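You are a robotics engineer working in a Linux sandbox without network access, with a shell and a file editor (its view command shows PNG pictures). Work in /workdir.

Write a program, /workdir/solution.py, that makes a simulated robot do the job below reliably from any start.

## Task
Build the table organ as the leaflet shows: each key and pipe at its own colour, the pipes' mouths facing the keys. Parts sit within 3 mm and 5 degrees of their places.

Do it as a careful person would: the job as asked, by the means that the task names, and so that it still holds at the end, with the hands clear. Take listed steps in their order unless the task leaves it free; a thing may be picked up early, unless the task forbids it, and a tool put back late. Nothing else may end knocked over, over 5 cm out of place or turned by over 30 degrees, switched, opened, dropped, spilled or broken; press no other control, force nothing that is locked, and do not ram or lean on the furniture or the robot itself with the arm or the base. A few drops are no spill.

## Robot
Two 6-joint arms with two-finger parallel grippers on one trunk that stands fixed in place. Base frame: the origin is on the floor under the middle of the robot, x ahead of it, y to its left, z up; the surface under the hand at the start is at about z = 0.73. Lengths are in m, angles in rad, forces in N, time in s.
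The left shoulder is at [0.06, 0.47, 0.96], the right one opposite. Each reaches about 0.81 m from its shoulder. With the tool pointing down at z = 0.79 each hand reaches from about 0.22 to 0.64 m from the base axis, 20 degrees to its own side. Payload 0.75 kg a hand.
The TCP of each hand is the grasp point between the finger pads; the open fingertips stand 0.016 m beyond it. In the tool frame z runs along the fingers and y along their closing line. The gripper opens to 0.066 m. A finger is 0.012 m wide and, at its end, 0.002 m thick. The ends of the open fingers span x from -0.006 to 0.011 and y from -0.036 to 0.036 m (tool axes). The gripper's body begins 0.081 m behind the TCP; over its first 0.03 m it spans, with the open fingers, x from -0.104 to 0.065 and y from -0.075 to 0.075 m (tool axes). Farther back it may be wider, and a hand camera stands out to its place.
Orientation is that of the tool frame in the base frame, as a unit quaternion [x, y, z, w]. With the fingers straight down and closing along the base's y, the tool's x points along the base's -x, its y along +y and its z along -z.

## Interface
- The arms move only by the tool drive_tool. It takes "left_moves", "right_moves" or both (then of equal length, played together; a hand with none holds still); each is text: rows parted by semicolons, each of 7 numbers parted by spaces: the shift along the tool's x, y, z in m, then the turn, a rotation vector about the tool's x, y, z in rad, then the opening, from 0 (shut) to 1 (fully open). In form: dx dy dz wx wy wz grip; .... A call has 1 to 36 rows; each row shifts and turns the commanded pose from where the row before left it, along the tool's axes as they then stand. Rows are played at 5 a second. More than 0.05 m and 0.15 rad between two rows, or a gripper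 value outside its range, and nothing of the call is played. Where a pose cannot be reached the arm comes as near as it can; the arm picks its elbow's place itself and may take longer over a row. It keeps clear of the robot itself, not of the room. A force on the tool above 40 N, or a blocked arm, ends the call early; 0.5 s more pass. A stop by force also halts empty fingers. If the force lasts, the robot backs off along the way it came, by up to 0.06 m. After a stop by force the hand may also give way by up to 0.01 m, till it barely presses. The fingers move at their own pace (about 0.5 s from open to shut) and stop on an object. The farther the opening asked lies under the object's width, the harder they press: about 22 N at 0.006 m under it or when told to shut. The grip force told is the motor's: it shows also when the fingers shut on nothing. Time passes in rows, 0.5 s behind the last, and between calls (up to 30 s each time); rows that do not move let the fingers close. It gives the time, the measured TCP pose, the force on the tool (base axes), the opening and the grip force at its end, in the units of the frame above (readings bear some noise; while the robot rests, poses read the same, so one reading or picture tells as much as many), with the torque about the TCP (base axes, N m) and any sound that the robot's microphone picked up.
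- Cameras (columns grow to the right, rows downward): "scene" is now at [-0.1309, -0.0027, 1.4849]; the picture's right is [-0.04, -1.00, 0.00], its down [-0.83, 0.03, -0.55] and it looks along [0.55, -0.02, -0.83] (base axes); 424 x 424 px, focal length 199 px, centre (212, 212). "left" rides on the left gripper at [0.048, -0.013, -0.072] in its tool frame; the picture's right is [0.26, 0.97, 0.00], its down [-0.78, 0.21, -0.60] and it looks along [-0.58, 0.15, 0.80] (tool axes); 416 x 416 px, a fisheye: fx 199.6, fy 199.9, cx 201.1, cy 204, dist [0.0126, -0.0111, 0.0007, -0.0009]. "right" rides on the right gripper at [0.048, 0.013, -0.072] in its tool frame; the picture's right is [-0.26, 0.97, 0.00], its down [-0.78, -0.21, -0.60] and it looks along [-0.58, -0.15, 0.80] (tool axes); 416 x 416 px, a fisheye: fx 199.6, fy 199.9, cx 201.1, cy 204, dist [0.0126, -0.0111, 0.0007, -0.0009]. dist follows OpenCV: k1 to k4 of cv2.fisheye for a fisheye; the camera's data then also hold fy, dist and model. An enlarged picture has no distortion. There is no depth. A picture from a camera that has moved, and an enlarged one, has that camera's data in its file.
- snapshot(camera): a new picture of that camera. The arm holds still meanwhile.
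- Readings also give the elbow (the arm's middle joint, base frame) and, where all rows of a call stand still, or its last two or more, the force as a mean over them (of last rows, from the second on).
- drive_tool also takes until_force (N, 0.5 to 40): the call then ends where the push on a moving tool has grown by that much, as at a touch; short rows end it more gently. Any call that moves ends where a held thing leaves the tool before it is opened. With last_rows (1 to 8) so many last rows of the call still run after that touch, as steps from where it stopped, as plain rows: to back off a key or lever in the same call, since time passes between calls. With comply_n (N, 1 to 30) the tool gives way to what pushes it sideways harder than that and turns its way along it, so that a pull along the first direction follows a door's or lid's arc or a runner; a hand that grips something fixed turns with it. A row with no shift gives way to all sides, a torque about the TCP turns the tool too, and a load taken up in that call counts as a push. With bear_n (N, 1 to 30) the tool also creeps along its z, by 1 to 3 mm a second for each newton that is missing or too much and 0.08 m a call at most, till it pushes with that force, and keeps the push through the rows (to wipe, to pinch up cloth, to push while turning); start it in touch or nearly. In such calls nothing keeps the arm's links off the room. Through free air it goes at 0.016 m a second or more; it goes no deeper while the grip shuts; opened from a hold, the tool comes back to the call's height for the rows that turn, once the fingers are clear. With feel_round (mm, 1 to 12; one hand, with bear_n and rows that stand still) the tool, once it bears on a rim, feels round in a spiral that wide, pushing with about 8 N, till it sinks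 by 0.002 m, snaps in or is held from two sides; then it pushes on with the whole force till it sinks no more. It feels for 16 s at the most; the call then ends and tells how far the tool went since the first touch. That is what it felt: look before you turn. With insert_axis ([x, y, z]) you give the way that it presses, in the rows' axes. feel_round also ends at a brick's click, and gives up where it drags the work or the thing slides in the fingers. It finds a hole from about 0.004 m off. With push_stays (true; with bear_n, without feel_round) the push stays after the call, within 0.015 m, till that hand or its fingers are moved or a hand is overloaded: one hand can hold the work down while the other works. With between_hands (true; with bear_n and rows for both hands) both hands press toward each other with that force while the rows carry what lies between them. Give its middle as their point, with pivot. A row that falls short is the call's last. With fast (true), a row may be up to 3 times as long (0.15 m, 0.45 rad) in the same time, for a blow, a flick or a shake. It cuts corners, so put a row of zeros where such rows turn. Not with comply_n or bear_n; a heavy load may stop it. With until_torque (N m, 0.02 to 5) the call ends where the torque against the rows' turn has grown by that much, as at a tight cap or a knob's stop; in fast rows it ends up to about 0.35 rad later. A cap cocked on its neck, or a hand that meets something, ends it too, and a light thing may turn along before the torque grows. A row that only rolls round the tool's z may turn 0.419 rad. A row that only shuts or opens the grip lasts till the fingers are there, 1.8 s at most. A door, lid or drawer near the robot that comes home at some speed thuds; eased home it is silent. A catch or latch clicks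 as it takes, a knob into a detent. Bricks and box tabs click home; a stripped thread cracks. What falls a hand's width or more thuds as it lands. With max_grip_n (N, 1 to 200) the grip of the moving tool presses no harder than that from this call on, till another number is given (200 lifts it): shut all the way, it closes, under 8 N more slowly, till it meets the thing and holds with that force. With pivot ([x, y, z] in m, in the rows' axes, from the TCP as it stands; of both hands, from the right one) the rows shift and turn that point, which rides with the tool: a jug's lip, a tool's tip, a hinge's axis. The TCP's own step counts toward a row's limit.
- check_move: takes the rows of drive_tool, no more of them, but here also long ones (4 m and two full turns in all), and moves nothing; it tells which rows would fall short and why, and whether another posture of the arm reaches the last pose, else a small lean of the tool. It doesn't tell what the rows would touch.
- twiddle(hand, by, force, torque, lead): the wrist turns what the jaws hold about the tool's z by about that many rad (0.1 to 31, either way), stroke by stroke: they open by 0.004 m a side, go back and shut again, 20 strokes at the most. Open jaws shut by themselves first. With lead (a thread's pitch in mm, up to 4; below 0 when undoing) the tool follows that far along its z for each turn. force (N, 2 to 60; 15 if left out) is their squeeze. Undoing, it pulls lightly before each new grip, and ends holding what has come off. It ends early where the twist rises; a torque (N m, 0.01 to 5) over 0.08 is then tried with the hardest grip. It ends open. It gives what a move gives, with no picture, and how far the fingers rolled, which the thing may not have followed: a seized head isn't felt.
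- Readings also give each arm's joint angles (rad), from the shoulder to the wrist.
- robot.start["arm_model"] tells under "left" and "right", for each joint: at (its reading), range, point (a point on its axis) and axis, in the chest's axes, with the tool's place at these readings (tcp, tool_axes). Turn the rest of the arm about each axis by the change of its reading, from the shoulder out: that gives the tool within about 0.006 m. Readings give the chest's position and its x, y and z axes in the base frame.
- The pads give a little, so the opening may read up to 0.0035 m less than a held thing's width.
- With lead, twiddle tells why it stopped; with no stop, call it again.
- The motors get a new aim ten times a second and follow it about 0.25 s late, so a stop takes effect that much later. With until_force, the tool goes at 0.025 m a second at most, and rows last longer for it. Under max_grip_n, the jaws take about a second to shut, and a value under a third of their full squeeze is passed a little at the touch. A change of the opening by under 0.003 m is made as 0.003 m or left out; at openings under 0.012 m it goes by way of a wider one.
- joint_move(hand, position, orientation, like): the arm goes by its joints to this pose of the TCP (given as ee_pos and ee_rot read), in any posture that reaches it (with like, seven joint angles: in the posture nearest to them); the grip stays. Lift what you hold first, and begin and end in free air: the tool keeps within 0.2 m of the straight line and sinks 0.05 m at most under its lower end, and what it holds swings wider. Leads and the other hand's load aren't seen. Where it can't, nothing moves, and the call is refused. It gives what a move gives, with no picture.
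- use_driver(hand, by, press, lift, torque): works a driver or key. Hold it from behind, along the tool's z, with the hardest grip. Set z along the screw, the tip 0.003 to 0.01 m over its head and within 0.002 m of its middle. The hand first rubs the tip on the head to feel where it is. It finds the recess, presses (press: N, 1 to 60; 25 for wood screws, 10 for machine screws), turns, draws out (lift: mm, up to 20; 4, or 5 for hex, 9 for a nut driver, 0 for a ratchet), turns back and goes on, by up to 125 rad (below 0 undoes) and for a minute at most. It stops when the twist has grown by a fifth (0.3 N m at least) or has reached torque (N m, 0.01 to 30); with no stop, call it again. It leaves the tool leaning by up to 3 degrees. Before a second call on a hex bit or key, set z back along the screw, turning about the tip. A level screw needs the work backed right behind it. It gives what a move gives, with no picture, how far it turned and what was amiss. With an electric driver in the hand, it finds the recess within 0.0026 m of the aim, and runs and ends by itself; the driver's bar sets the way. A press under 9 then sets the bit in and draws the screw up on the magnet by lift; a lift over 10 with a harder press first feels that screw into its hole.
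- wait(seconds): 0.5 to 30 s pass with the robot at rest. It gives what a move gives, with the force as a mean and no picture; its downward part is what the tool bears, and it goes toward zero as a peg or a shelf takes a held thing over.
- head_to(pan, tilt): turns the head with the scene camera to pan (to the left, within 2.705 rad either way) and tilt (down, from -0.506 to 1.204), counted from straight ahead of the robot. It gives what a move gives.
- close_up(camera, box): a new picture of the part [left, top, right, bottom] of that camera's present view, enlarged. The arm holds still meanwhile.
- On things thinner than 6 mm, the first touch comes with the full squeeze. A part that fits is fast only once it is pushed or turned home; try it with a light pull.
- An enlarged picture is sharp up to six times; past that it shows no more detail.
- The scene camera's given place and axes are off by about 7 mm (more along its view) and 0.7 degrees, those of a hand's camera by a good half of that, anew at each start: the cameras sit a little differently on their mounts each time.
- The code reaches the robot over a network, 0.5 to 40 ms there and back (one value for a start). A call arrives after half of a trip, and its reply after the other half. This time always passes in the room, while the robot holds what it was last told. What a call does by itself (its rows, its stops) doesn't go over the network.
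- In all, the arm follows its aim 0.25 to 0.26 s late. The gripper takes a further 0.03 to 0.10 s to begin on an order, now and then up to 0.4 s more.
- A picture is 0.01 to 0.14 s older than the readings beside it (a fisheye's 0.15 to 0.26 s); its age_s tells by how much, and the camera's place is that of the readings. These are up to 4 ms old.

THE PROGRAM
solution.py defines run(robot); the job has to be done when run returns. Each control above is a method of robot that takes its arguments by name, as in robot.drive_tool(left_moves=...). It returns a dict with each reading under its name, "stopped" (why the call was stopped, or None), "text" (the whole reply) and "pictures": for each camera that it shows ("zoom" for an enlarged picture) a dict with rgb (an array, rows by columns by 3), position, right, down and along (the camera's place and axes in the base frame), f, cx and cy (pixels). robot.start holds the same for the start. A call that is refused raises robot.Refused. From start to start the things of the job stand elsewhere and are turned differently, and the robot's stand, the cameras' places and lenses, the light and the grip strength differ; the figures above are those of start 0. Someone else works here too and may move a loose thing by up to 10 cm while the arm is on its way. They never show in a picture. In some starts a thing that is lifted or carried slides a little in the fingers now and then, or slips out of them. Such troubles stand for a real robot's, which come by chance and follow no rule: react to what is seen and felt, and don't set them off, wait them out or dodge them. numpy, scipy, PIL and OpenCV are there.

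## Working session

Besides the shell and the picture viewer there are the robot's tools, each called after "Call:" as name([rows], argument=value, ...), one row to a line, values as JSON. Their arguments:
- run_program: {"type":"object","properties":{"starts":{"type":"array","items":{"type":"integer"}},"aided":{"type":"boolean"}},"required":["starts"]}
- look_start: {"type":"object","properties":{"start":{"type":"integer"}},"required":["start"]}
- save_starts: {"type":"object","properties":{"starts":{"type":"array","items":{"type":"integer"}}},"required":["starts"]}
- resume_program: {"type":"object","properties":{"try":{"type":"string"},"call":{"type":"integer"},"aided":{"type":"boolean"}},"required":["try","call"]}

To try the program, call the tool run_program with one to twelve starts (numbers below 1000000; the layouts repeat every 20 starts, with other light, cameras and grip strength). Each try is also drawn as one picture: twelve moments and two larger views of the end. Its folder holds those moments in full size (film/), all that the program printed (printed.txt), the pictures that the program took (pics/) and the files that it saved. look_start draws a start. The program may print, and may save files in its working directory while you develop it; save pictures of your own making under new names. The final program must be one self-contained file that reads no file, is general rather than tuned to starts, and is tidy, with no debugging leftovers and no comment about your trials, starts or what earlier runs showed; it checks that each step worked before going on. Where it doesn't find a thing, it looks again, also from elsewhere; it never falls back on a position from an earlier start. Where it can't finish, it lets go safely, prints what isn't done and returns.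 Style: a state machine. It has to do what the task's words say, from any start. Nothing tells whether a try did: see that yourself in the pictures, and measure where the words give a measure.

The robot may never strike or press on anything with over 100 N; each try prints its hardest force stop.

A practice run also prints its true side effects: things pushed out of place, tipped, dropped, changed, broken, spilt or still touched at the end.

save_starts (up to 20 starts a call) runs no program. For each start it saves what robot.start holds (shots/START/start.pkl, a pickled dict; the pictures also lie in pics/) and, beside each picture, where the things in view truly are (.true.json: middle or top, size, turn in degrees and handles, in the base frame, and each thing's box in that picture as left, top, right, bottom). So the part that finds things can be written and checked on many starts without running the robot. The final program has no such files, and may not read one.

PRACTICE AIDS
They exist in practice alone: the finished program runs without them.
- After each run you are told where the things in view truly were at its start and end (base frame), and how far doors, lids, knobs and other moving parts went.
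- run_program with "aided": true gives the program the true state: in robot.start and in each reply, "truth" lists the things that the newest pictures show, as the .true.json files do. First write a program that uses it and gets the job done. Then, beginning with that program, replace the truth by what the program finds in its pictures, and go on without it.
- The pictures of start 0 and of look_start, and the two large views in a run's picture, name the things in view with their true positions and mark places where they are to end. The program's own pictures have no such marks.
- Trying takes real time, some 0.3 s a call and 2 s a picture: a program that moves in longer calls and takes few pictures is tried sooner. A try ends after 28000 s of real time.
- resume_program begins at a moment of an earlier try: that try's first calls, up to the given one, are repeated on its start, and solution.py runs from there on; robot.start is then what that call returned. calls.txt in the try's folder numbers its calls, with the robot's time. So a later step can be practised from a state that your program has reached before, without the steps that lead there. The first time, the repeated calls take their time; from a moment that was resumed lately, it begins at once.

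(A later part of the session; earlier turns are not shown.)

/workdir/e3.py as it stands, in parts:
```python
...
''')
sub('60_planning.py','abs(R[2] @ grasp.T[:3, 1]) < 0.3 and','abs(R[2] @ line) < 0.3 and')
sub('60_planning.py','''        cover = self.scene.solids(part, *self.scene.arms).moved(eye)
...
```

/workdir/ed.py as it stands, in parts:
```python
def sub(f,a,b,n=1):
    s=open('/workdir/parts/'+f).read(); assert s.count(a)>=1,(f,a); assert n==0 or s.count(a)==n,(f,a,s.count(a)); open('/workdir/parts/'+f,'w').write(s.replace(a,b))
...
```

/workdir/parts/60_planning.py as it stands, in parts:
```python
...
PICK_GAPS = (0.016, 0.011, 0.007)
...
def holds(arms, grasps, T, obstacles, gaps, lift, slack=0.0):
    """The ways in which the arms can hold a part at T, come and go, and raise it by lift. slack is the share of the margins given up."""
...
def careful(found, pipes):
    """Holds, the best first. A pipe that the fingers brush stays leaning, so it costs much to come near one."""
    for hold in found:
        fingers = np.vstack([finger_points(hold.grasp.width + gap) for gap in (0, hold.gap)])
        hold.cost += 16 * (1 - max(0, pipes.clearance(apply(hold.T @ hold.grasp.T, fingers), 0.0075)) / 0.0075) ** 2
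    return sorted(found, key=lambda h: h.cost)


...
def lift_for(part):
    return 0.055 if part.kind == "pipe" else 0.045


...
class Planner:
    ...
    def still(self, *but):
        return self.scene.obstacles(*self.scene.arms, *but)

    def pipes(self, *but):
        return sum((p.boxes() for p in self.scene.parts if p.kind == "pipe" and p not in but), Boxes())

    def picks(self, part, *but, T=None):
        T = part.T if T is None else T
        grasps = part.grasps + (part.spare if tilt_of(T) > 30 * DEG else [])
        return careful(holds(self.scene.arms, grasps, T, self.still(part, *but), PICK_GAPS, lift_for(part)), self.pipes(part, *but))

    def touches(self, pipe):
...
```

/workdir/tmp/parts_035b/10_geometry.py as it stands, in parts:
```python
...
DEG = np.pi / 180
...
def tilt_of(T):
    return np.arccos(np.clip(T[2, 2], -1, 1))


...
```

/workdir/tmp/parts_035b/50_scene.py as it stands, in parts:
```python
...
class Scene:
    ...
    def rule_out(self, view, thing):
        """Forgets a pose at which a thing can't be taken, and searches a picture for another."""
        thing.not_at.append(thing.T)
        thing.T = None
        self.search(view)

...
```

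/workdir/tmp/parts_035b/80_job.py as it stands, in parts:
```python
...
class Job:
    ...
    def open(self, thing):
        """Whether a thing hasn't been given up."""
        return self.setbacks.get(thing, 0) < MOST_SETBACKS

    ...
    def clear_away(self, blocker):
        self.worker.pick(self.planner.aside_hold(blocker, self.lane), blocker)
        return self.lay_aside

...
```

```bash
cd /workdir && cat parts/80_job.py; cat t64.py
```

```text
# ---------------------------------------------------------------- the job

MOST_SETBACKS = 8
MOST_PULLS = 4
MOST_STATES = 1000


class Job:
    """The state machine. Each state does one step and returns the next state, or None at the end."""

    def __init__(self, robot):
        self.robot, self.worker = robot, Worker(robot)
        self.scene, self.planner = self.worker.scene, self.worker.planner
        self.part = self.placer = None
        self.lane, self.sought, self.inspected, self.pulls = Boxes(), set(), 0, 0
        self.setbacks = {part: 0 for part in self.scene.parts + [None]}

    @property
    def arm(self):
        """The arm that holds a part, or None."""
        return next((arm for arm in self.scene.arms if arm.part), None)

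    def run(self):
        state = self.begin
        for _ in range(MOST_STATES):
            try:
                state = state()
            except (Trouble, self.robot.Refused, ValueError) as trouble:
                self.count(trouble)
                state = self.regain if isinstance(trouble, Astray) else self.recover
            if state is None or self.setbacks[None] >= MOST_SETBACKS:
                break
        self.leave()

    def count(self, trouble):
        """Books a setback on the part at hand, or on the whole job once that part has been given up."""
        print(f"Setback: {trouble}.")
        if self.setbacks[self.part] > MOST_SETBACKS:
            self.part = None
        self.setbacks[self.part] += 1
        self.worker.shun()

    def open(self, thing):
        """Whether a thing hasn't been given up."""
        return self.setbacks.get(thing, 0) < MOST_SETBACKS

    def begin(self):
        self.scene.aim_head()
        return self.survey

    def survey(self):
        """Finds everything with the head's camera, the hands out of its way."""
        scene = self.scene
        for arm in scene.arms:
            self.worker.park(arm)
        view = scene.overview()
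        scene.mark_deck(view)
        scene.check(view)
        scene.search(view)
        if scene.chest.T is None:
            self.worker.look_around()
        if scene.chest.T is None:
            raise Trouble("the chest isn't to be seen")
        scene.mark_clutter(view)
        if not scene.calibrated:
            return self.calibrate
        if self.arm:
            return self.carry
        return self.look_around if any(thing is self.part or thing not in self.sought for thing in scene.missing()) else self.arrange

    def calibrate(self):
        self.worker.calibrate()
        self.scene.mark_table(self.scene.overview())
        for thing in self.scene.loose()[1:]:
            thing.T = None
        return self.survey

    def look_around(self):
        self.sought = set(self.scene.missing())
        self.worker.look_around()
        return self.arrange

    def arrange(self):
        """Pulls the chest nearer if a place on it is out of reach, after laying aside what is in its way."""
        chest, self.lane = self.scene.chest, Boxes()
        slots_free = not any(part.kind == "bridge" for part in self.scene.riders(chest))
        pull = slots_free and self.pulls < MOST_PULLS and self.planner.pull()
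        if not pull or self.setbacks[None] > MOST_SETBACKS / 2:
            return self.choose
        self.part = None
        self.lane = sum((chest.shape.boxes.moved(between(pull[0].T, pull[1].T, t)) for t in (0.3, 0.6, 1.0)), Boxes())
        for blocker in self.planner.lying_in(self.lane):
            return self.clear_away(blocker)
        self.pulls += 1
        self.worker.pull_chest(*pull)
        return self.survey

    def clear_away(self, blocker):
        self.worker.pick(self.planner.aside_hold(blocker, self.lane), blocker)
        return self.lay_aside

    def choose(self):
        """Takes up the next part in the leaflet's order. Each finished step of the leaflet is inspected first."""
        parts, self.worker.trying = self.scene.parts, None
        upheld = all(part.seat is not None or self.open(part) for part in parts if part.name == "pipe rack")
        todo = [part for part in parts if part.seat is None and self.open(part) and (upheld or part.kind != "pipe")]
        self.part, step = (todo[0], todo[0].step) if todo else (None, parts[-1].step + 1)
        if step > self.inspected:
            return self.inspect
        self.inspected = step
        pipes = [part for part in todo if part.step == step and part.kind == "pipe"]
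        if pipes and all(pipe.T is not None for pipe in pipes):
            self.part = next((pipe for pipe in pipes if pipe.handled), None) or self.planner.first_pipe(pipes)
        if self.part and self.part.T is None:
            self.part.not_at.clear()
            self.part.handled |= self.setbacks[self.part] > 1
            raise Trouble(f"the {self.part.name} isn't to be seen")
        return self.part and self.fetch

    def fetch(self):
        """Picks the part up, or what is in its way. A pipe that merely leans in its holes is set upright instead."""
        scene, part = self.scene, self.part
        known, view = len(scene.missing()), scene.overview()
        scene.check(view)
        if len(scene.missing()) > known:
            return self.survey
        self.worker.examine(part)
        leans = leaning(part, inv(scene.chest.T) @ part.T)
        if leans and self.setbacks[part] < MOST_SETBACKS - 2:
            for hold in self.planner.touches(part):
                self.placer = hold.arm
                self.worker.straighten(hold, part)
                return self.verify
        picks = self.planner.picks(part)
        if not picks:
            self.lane = part.boxes().grown(0.04)
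            for blocker in self.planner.lying_in(self.lane, part):
                if self.planner.picks(part, blocker):
                    return self.clear_away(blocker)
            if not leans:
                scene.rule_out(view, part)
            raise Trouble(f"no hand can reach the {part.name}")
        self.worker.pick(self.planner.first_hold(part, picks), part)
        return self.carry

    def carry(self):
        """Sets the held part in its place, or passes it to the hand that can."""
        arm = self.arm
        if arm.part is not self.part or not self.open(self.part) or arm.planned.leans:
            return self.lay_aside
        plan = self.planner.next_holds(arm)
        if not plan:
            self.count(f"the {self.part.name} can't be taken to its place as it is held")
            return self.lay_aside
        if len(plan) == 2:
            self.worker.hand_over(*plan)
            return self.carry
        self.placer = arm
        self.worker.place(plan[0])
        return self.verify

    def verify(self):
        """Checks that the part that was let go sits in its place."""
        scene, worker, part = self.scene, self.worker, self.part
        _, D = worker.find_on_chest(scene.hand_view(self.placer), part)
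        if part.unsure or not in_place(part, D):
            worker.park(self.placer)
            D = worker.confirm(part, *worker.find_on_chest(scene.head_view(apply(scene.chest.T, ORGAN)), part))
        self.record(part, D)
        return self.choose

    def record(self, part, D):
        part.T = None if D is None else self.scene.chest.T @ D
        part.seat = D if in_place(part, D) else None
        if part.seat is None:
            raise Trouble(f"the {part.name} doesn't sit right")

    def recover(self):
        """After a setback: goes on with what is still in a hand, else looks at the table anew."""
        self.regain()
        return self.carry if self.arm else self.survey

    def regain(self):
        """Takes the hands clear, and looks at the table anew."""
        for arm in sorted(self.scene.arms, key=lambda a: a.part is not None):
            arm.settle()
            if arm.part and arm.width < EMPTY_GRIP:
                arm.part.T = arm.part = None
            arm.unlock()
            self.worker.withdraw(arm)
        return self.survey

    def lay_aside(self):
        """Puts down a part that is in the way, is held askew or won't go into its place."""
        self.worker.set_down(self.arm, self.lane)
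        return self.survey

    def inspect(self):
        """Looks the organ over with the hands clear. A part that has come out of its place is taken up again."""
        scene, worker = self.scene, self.worker
        for arm in scene.arms:
            worker.park(arm)
        view = scene.head_view(apply(scene.chest.T, ORGAN))
        seated = [part for part in scene.parts if part.seat is not None]
        free = [part for part in seated if self.open(part) and not any(other.locks(part) for other in seated)]
        for self.part, sighting in [(part, worker.find_on_chest(view, part)) for part in free if scene.in_sight(view, part)]:
            if not in_place(self.part, sighting[1]):
                self.record(self.part, worker.confirm(self.part, *sighting))
        self.inspected += 1
        return self.choose

    def leave(self):
        """Frees the hands as gently as may be, takes them clear and tells what isn't done."""
        for arm in self.scene.arms:
            try:
                if arm.part:
                    self.worker.let_down(arm)
                self.worker.park(arm)
            except (Trouble, self.robot.Refused) as trouble:
                print(f"Setback: {trouble}.")
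        undone = [part.name for part in self.scene.parts if part.seat is None]
        print("Not in place: " + ", ".join(undone) + "." if undone else "The organ is built.")


def run(robot):
    Job(robot).run()
# share of drops beside the chest that can be picked
exec(open('mock.py').read().split("if __name__=='__main__'")[0])
from collections import Counter
exec(sys.argv[1])
for n in (1,5):
  for name,done in(('green key',3),('key rail',8),('pipe rack',9),('yellow pipe',12)):
    R=Mock(n,0); J=R.job=Job(R); sc=J.scene; sc.aim_head(); _clutter(sc,0); _table(sc,0)
    for t in [sc.chest,sc.stand]+sc.parts: t.T=R.T[t.name].T.copy()
    for a in sc.arms: a.read=posture_for(a.side,[pose(DOWN,np.array(PARKING)*(1,-SIDES[a.side],1))])[1][0]
    for p in sc.parts[:done]: p.seat=p.homes[0]; p.T=R.T[p.name].T=sc.chest.T@p.seat
    p=next(p for p in sc.parts if p.name==name); c=Counter(); t=time.time(); bad=[]
    for k in range(24):
        R.scatter(R.T[name],apply(sc.chest.T,p.homes[0][:3,3]+[0,R.rng.normal(0,.05),0])[:2],.025); p.T=R.T[name].T
        picks=J.planner.picks(p); key='none' if not picks else 'lean' if all(h.grasp.leans for h in picks) else 'square'
        if not picks and any(J.planner.picks(p,b) for b in J.planner.lying_in(p.boxes().grown(.04),p)): key='blocked'
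        c[key]+=1
        if key=='none': bad.append('%.0f'%(1e3*sc.chest.boxes().clearance(apply(p.T,p.surface),.1)))
    print(n,name,dict(c),'%.1fs'%((time.time()-t)/24),flush=True)
```

```bash
cd /workdir && python - <<'P'
exec(open('ed.py').read())
sub('60_planning.py','''    def picks(self, part, *but, T=None):
        T = part.T if T is None else T
        grasps = part.grasps + (part.spare if tilt_of(T) > 30 * DEG else [])
        return careful(holds(self.scene.arms, grasps, T, self.still(part, *but), PICK_GAPS, lift_for(part)), self.pipes(part, *but))
''','''    def picks(self, part, *but, T=None, slack=0.0):
        T = part.T if T is None else T
        grasps = part.grasps + (part.spare if tilt_of(T) > 30 * DEG else [])
        return careful(holds(self.scene.arms, grasps, T, self.still(part, *but), PICK_GAPS, lift_for(part), slack), self.pipes(part, *but))
''')
sub('80_job.py','''                    return self.clear_away(blocker)
            if not leans:
                scene.rule_out(view, part)
''','''                    return self.clear_away(blocker)
            picks = self.planner.picks(part, slack=0.7)
        if not picks:
            if not leans:
                scene.rule_out(view, part)
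''')
P
cat dev/debug.py | head -120; ./build.sh dev/debug.py dev/todo.py; cp -r parts tmp/parts_036
(OMP_NUM_THREADS=1 timeout 560 python mock.py 7 > tmp/m1.txt 2>&1 &) ; OMP_NUM_THREADS=1 timeout 560 python mock.py slip=0.05 move=0.05 3:1 > tmp/m2.txt 2>&1; sleep 5; tail -15 tmp/m1.txt tmp/m2.txt
```

```text
# ======== development only
import pickle, time, traceback, os, warnings
warnings.filterwarnings("ignore",message="Gimbal")
np.set_printoptions(suppress=True,linewidth=220,precision=2)
DBG={'n':0,'moves':[],'truth':{},'fits':[],'calls':0,'t':0,'pic':0}
def _tw(t):
    n=t['name']; w=n.split(); T=flat(*t['centre'],t['yaw']*DEG)
    if 'chest' in n: return 'chest',T@shift(z=.027),t['tilt']
    if 'rail' in n: return 'key rail',T@shift(z=-.0185),t['tilt']
    if 'rack' in n: return 'pipe rack',T@shift(z=-.02),t['tilt']
    if w[-1]=='key': return w[0]+' key',T@shift(z=-.008),t['tilt']
    if w[-1]=='pipe' and w[0] in COLOURS: return w[0]+' pipe',T@shift(0,.0015,-PIPE_HEIGHTS[COLOURS.index(w[0])]/2e3),t['tilt']
    return n,T,t['tilt']
class Spy:
    def __init__(s,r): s.r=r; s.start=r.start; s.Refused=r.Refused
    def __getattr__(s,n):
        def f(**k):
            DBG['calls']+=1
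            try: r=getattr(s.r,n)(**k)
            except s.Refused as e: print('  REFUSED',DBG['calls'],n,str(e)[:200]); DBG['calls']-=1; raise
            DBG['t']=r.get('t',DBG['t']); DBG['reply']=r
            if r.get('pictures'): DBG['pic']=DBG['calls']
            if r.get('stopped'): print('  STOPPED',DBG['calls'],n,r['stopped'])
            if n in('joint_move','drive_tool') and any(w in r['text'].lower() for w in('thud','short','click','heard')): print('  TEXT',DBG['calls'],r['text'][:260].replace('\n',' '))
            if 'truth' in r: DBG['truth']={a:(b,c) for a,b,c in map(_tw,r['truth'])}
            return r
        return f
def _wrap(cls,name,after):
    old=getattr(cls,name)
    def new(*a,**k):
        r=old(*a,**k); after(r,*a,**k); return r
    setattr(cls,name,new)
_old_note=Arm.note
def _note(s,reply):
    b=s.read; r=_old_note(s,reply); DBG['moves'].append((s.side,s.command.copy(),b,s.read.copy(),s.part is not None,DBG['calls'],reply[s.side+'_contact_force'])); return r
Arm.note=_note
_old_locate=locate
def locate(view,shape,T,cov,cover,tries=2):
    f=_old_locate(view,shape,T,cov,cover,tries); DBG['last']=(T,cov,cover,f.T.copy(),f.share,f.found); return f
def _measured(r,scene,view,thing,*a,**k):
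    T,cov,cover,Tf,share,found=DBG['last']
    DBG['fits'].append(dict(pic=DBG['pic'],name=thing.name,T0=T,cov=cov,cover=(cover.T.astype('f4'),cover.half.astype('f4')),T=Tf,share=share,found=found,cam=view.T,ok=r is not None,truth=DBG['truth'].get(thing.name),white=scene.white))
    if r is None and DBG.get('loud') and found>=20 and share>.3: print('   nofit',DBG['pic'],thing.name,'%.2f'%share,found)
_wrap(Scene,'measure',_measured)
def _sighted(D,w,arm):
    p=arm.part; home=min(p.homes,key=lambda H:apart(H,D)[1]); m=(apply(D,p.feet)-apply(home,p.feet))*1e3; F=DBG['fits'][-4:]; tr=''
    if p.name in DBG['truth'] and 'chest' in DBG['truth']: tr='true %s'%((inv(DBG['truth']['chest'][0])@DBG['truth'][p.name][0]@inv(home))[:3,3]*0+(apply(inv(DBG['truth']['chest'][0])@DBG['truth'][p.name][0],p.feet.mean(0))-apply(home,p.feet.mean(0)))*1e3).round(0)
    print('   %d'%DBG['pic'],m[0].round(1),m[1].round(1),'rot',(to_twist(inv(home)@D)[3:]/DEG).round(1),' '.join('%.2f'%f['share'] for f in F),tr)
_wrap(Worker,'sight_over_chest',_sighted)
def _desc(h): 
    g=h.grasp.T; return '%s tip%s z%s x%s q%s gap%.0f cost%.2f'%(h.arm.side,(apply(g,FINGERTIP)*1e3).round(0),g[:3,2].round(1),g[:3,0].round(1),h.qs[0].round(1),h.gap*1e3,h.cost)
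_wrap(Planner,'first_hold',lambda h,s,p,*a:print('[%d %.0fs] %s:'%(DBG['calls'],DBG['t'],p.name),_desc(h)))
_wrap(Planner,'next_holds',lambda hs,s,a:print('  next [%d]'%DBG['calls'],' | '.join(_desc(h) for h in hs)))
_wrap(Planner,'pull',lambda r,s:r and print('pull [%d]'%DBG['calls'],_desc(r[0]),(r[1].T-r[0].T)[:2,3]*1e3))
_wrap(Planner,'aside_hold',lambda h,s,p,k:print('aside [%d]'%DBG['calls'],p.name,_desc(h)))
_wrap(Worker,'set_down',lambda r,w,a,k:print('  set down [%d]'%DBG['calls'],a.T[:3,3]*1e3))
_wrap(Worker,'close_on',lambda r,w,h,p,*a:print('  closed [%d] w%.1f'%(DBG['calls'],h.arm.width*1e3),'off',(to_twist(inv(h.grasp.T)@r)/np.r_[[MM]*3,[DEG]*3]).round(1)))
_wrap(Worker,'calibrate',lambda r,w:print('calibrated [%d]'%DBG['calls'],[(a.offset*1e3).round(0) for a in w.scene.arms],[(to_twist(inv(CAMERA_MOUNTS[a.side])@a.mount)*1e3).round(1) for a in w.scene.arms],(to_twist(w.scene.head_error)*1e3).round(1),w.scene.chest.T[:2,3]*1e3,round(yaw_of(w.scene.chest.T)/DEG,1)))
_wrap(Worker,'straighten',lambda r,w,h,p:print('  straightened [%d]'%DBG['calls'],p.name,_desc(h)))
_old_slid=slid
def slid(view,shape,fit,cov,cover):
    o=_old_slid(view,shape,fit,cov,cover)
    if apart(o.T,fit.T)[0]>.005: print('  SLID',DBG['pic'],'%.0fmm %.2f/%d -> %.2f/%d'%(apart(o.T,fit.T)[0]*1e3,fit.share,fit.found,o.share,o.found))
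    return o
def _verified(r,job):
    p=job.part; H=p.home_near(p.seat); print('  SEATED [%d]'%DBG['calls'],p.name,(to_twist(inv(H)@p.seat)/np.r_[[MM]*3,[DEG]*3]).round(1),'%.2f'%DBG['fits'][-1]['share'])
def _found(r,w,view,p):
    D=r[1]
    F=DBG['fits'][-2:]
    print('   onchest %d'%DBG['pic'],p.name,None if D is None else (to_twist(inv(p.home_near(D))@D)/np.r_[[MM]*3,[DEG]*3]).round(1),' '.join('%.2f/%d'%(f['share'],f['found']) for f in F),'' if D is not None and in_place(p,D) else 'BAD')
_wrap(Worker,'find_on_chest',_found)
_wrap(Job,'survey',lambda r,j:print('survey [%d] missing'%DBG['calls'],[t.name for t in j.scene.missing()],'chest',j.scene.chest.T[:2,3]*1e3,'%.1f'%(yaw_of(j.scene.chest.T)/DEG)))
_wrap(Job,'look_around',lambda r,j:print('looked [%d] missing'%DBG['calls'],[t.name for t in j.scene.missing()]))
def _skip(r,j,robot):
    for i,p in enumerate(j.scene.parts):
        if i not in TODO: j.setbacks[p]=MOST_SETBACKS
_wrap(Job,'__init__',_skip)
_wrap(Job,'count',lambda r,j,t:isinstance(t,(Trouble,str)) or traceback.print_exc(file=__import__('sys').stdout))
_wrap(Scene,'identify',lambda r,sc,v,t,*a,**k:np.allclose(r,np.eye(4)) or print('  TWIN',DBG['pic'],t.name,(to_twist(r)[3:]/DEG).round(0),t.support))
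_wrap(Scene,'discover',lambda r,sc,v,t,f:t.handled and print('  found',DBG['pic'],t.name,(t.T[:3,3]*1e3).round(0),(Rotation.from_matrix(t.T[:3,:3]).as_euler('ZXY')/DEG).round(0),'%.2f'%f.share,t.support))
_wrap(Worker,'near_view',lambda v,w,p:print('  near',DBG['pic'],p.name,'facing %.2f'%p.front.facing(inv(v.T)@p.T,Boxes()).mean()))
_wrap(Worker,'examine',lambda r,w,p:len(p.support)>1 and print('  examined',p.name,p.support))
TODO=range(18)
QUIET=True
_old_run=run
def run(robot):
    import sys,io
    t=time.time(); out=sys.stdout; DBG['loud']=1; sys.stdout=open('full.txt','w',buffering=1)
    try: _old_run(Spy(robot))
    except Exception: traceback.print_exc(file=__import__('sys').stdout)
    pickle.dump({k:DBG[k] for k in('moves','fits')},open('log.pkl','wb')); print('real %.0fs cpu %.0fs'%(time.time()-t,time.process_time()))
    sys.stdout.close(); sys.stdout=out; txt=open('full.txt').read().splitlines()
    print('\n'.join([l[:150] for l in txt[:-3] if l.startswith(('Setback','Traceback'))][:12]+[l[:200] for l in txt[-2:-1]]))tail: option used in invalid context -- 1
```

```bash
cd /workdir && for f in tmp/m1.txt tmp/m2.txt; do echo == $f; tail -n 14 $f | cut -c1-220; done; pgrep -f mock.py
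```

```text
== tmp/m1.txt
7:0 OK calls 1169 76s swaps 10 aside 0 [] {} 
== tmp/m2.txt
3:1 OK calls 1636 112s swaps 14 aside 1 ['moved yellow key', 'slip red key', 'slip red key', 'HIT right pipe rack -3', 'slip red key'] {"the red key isn't where it was.": 3, "the red key can't be taken to its place as it
```

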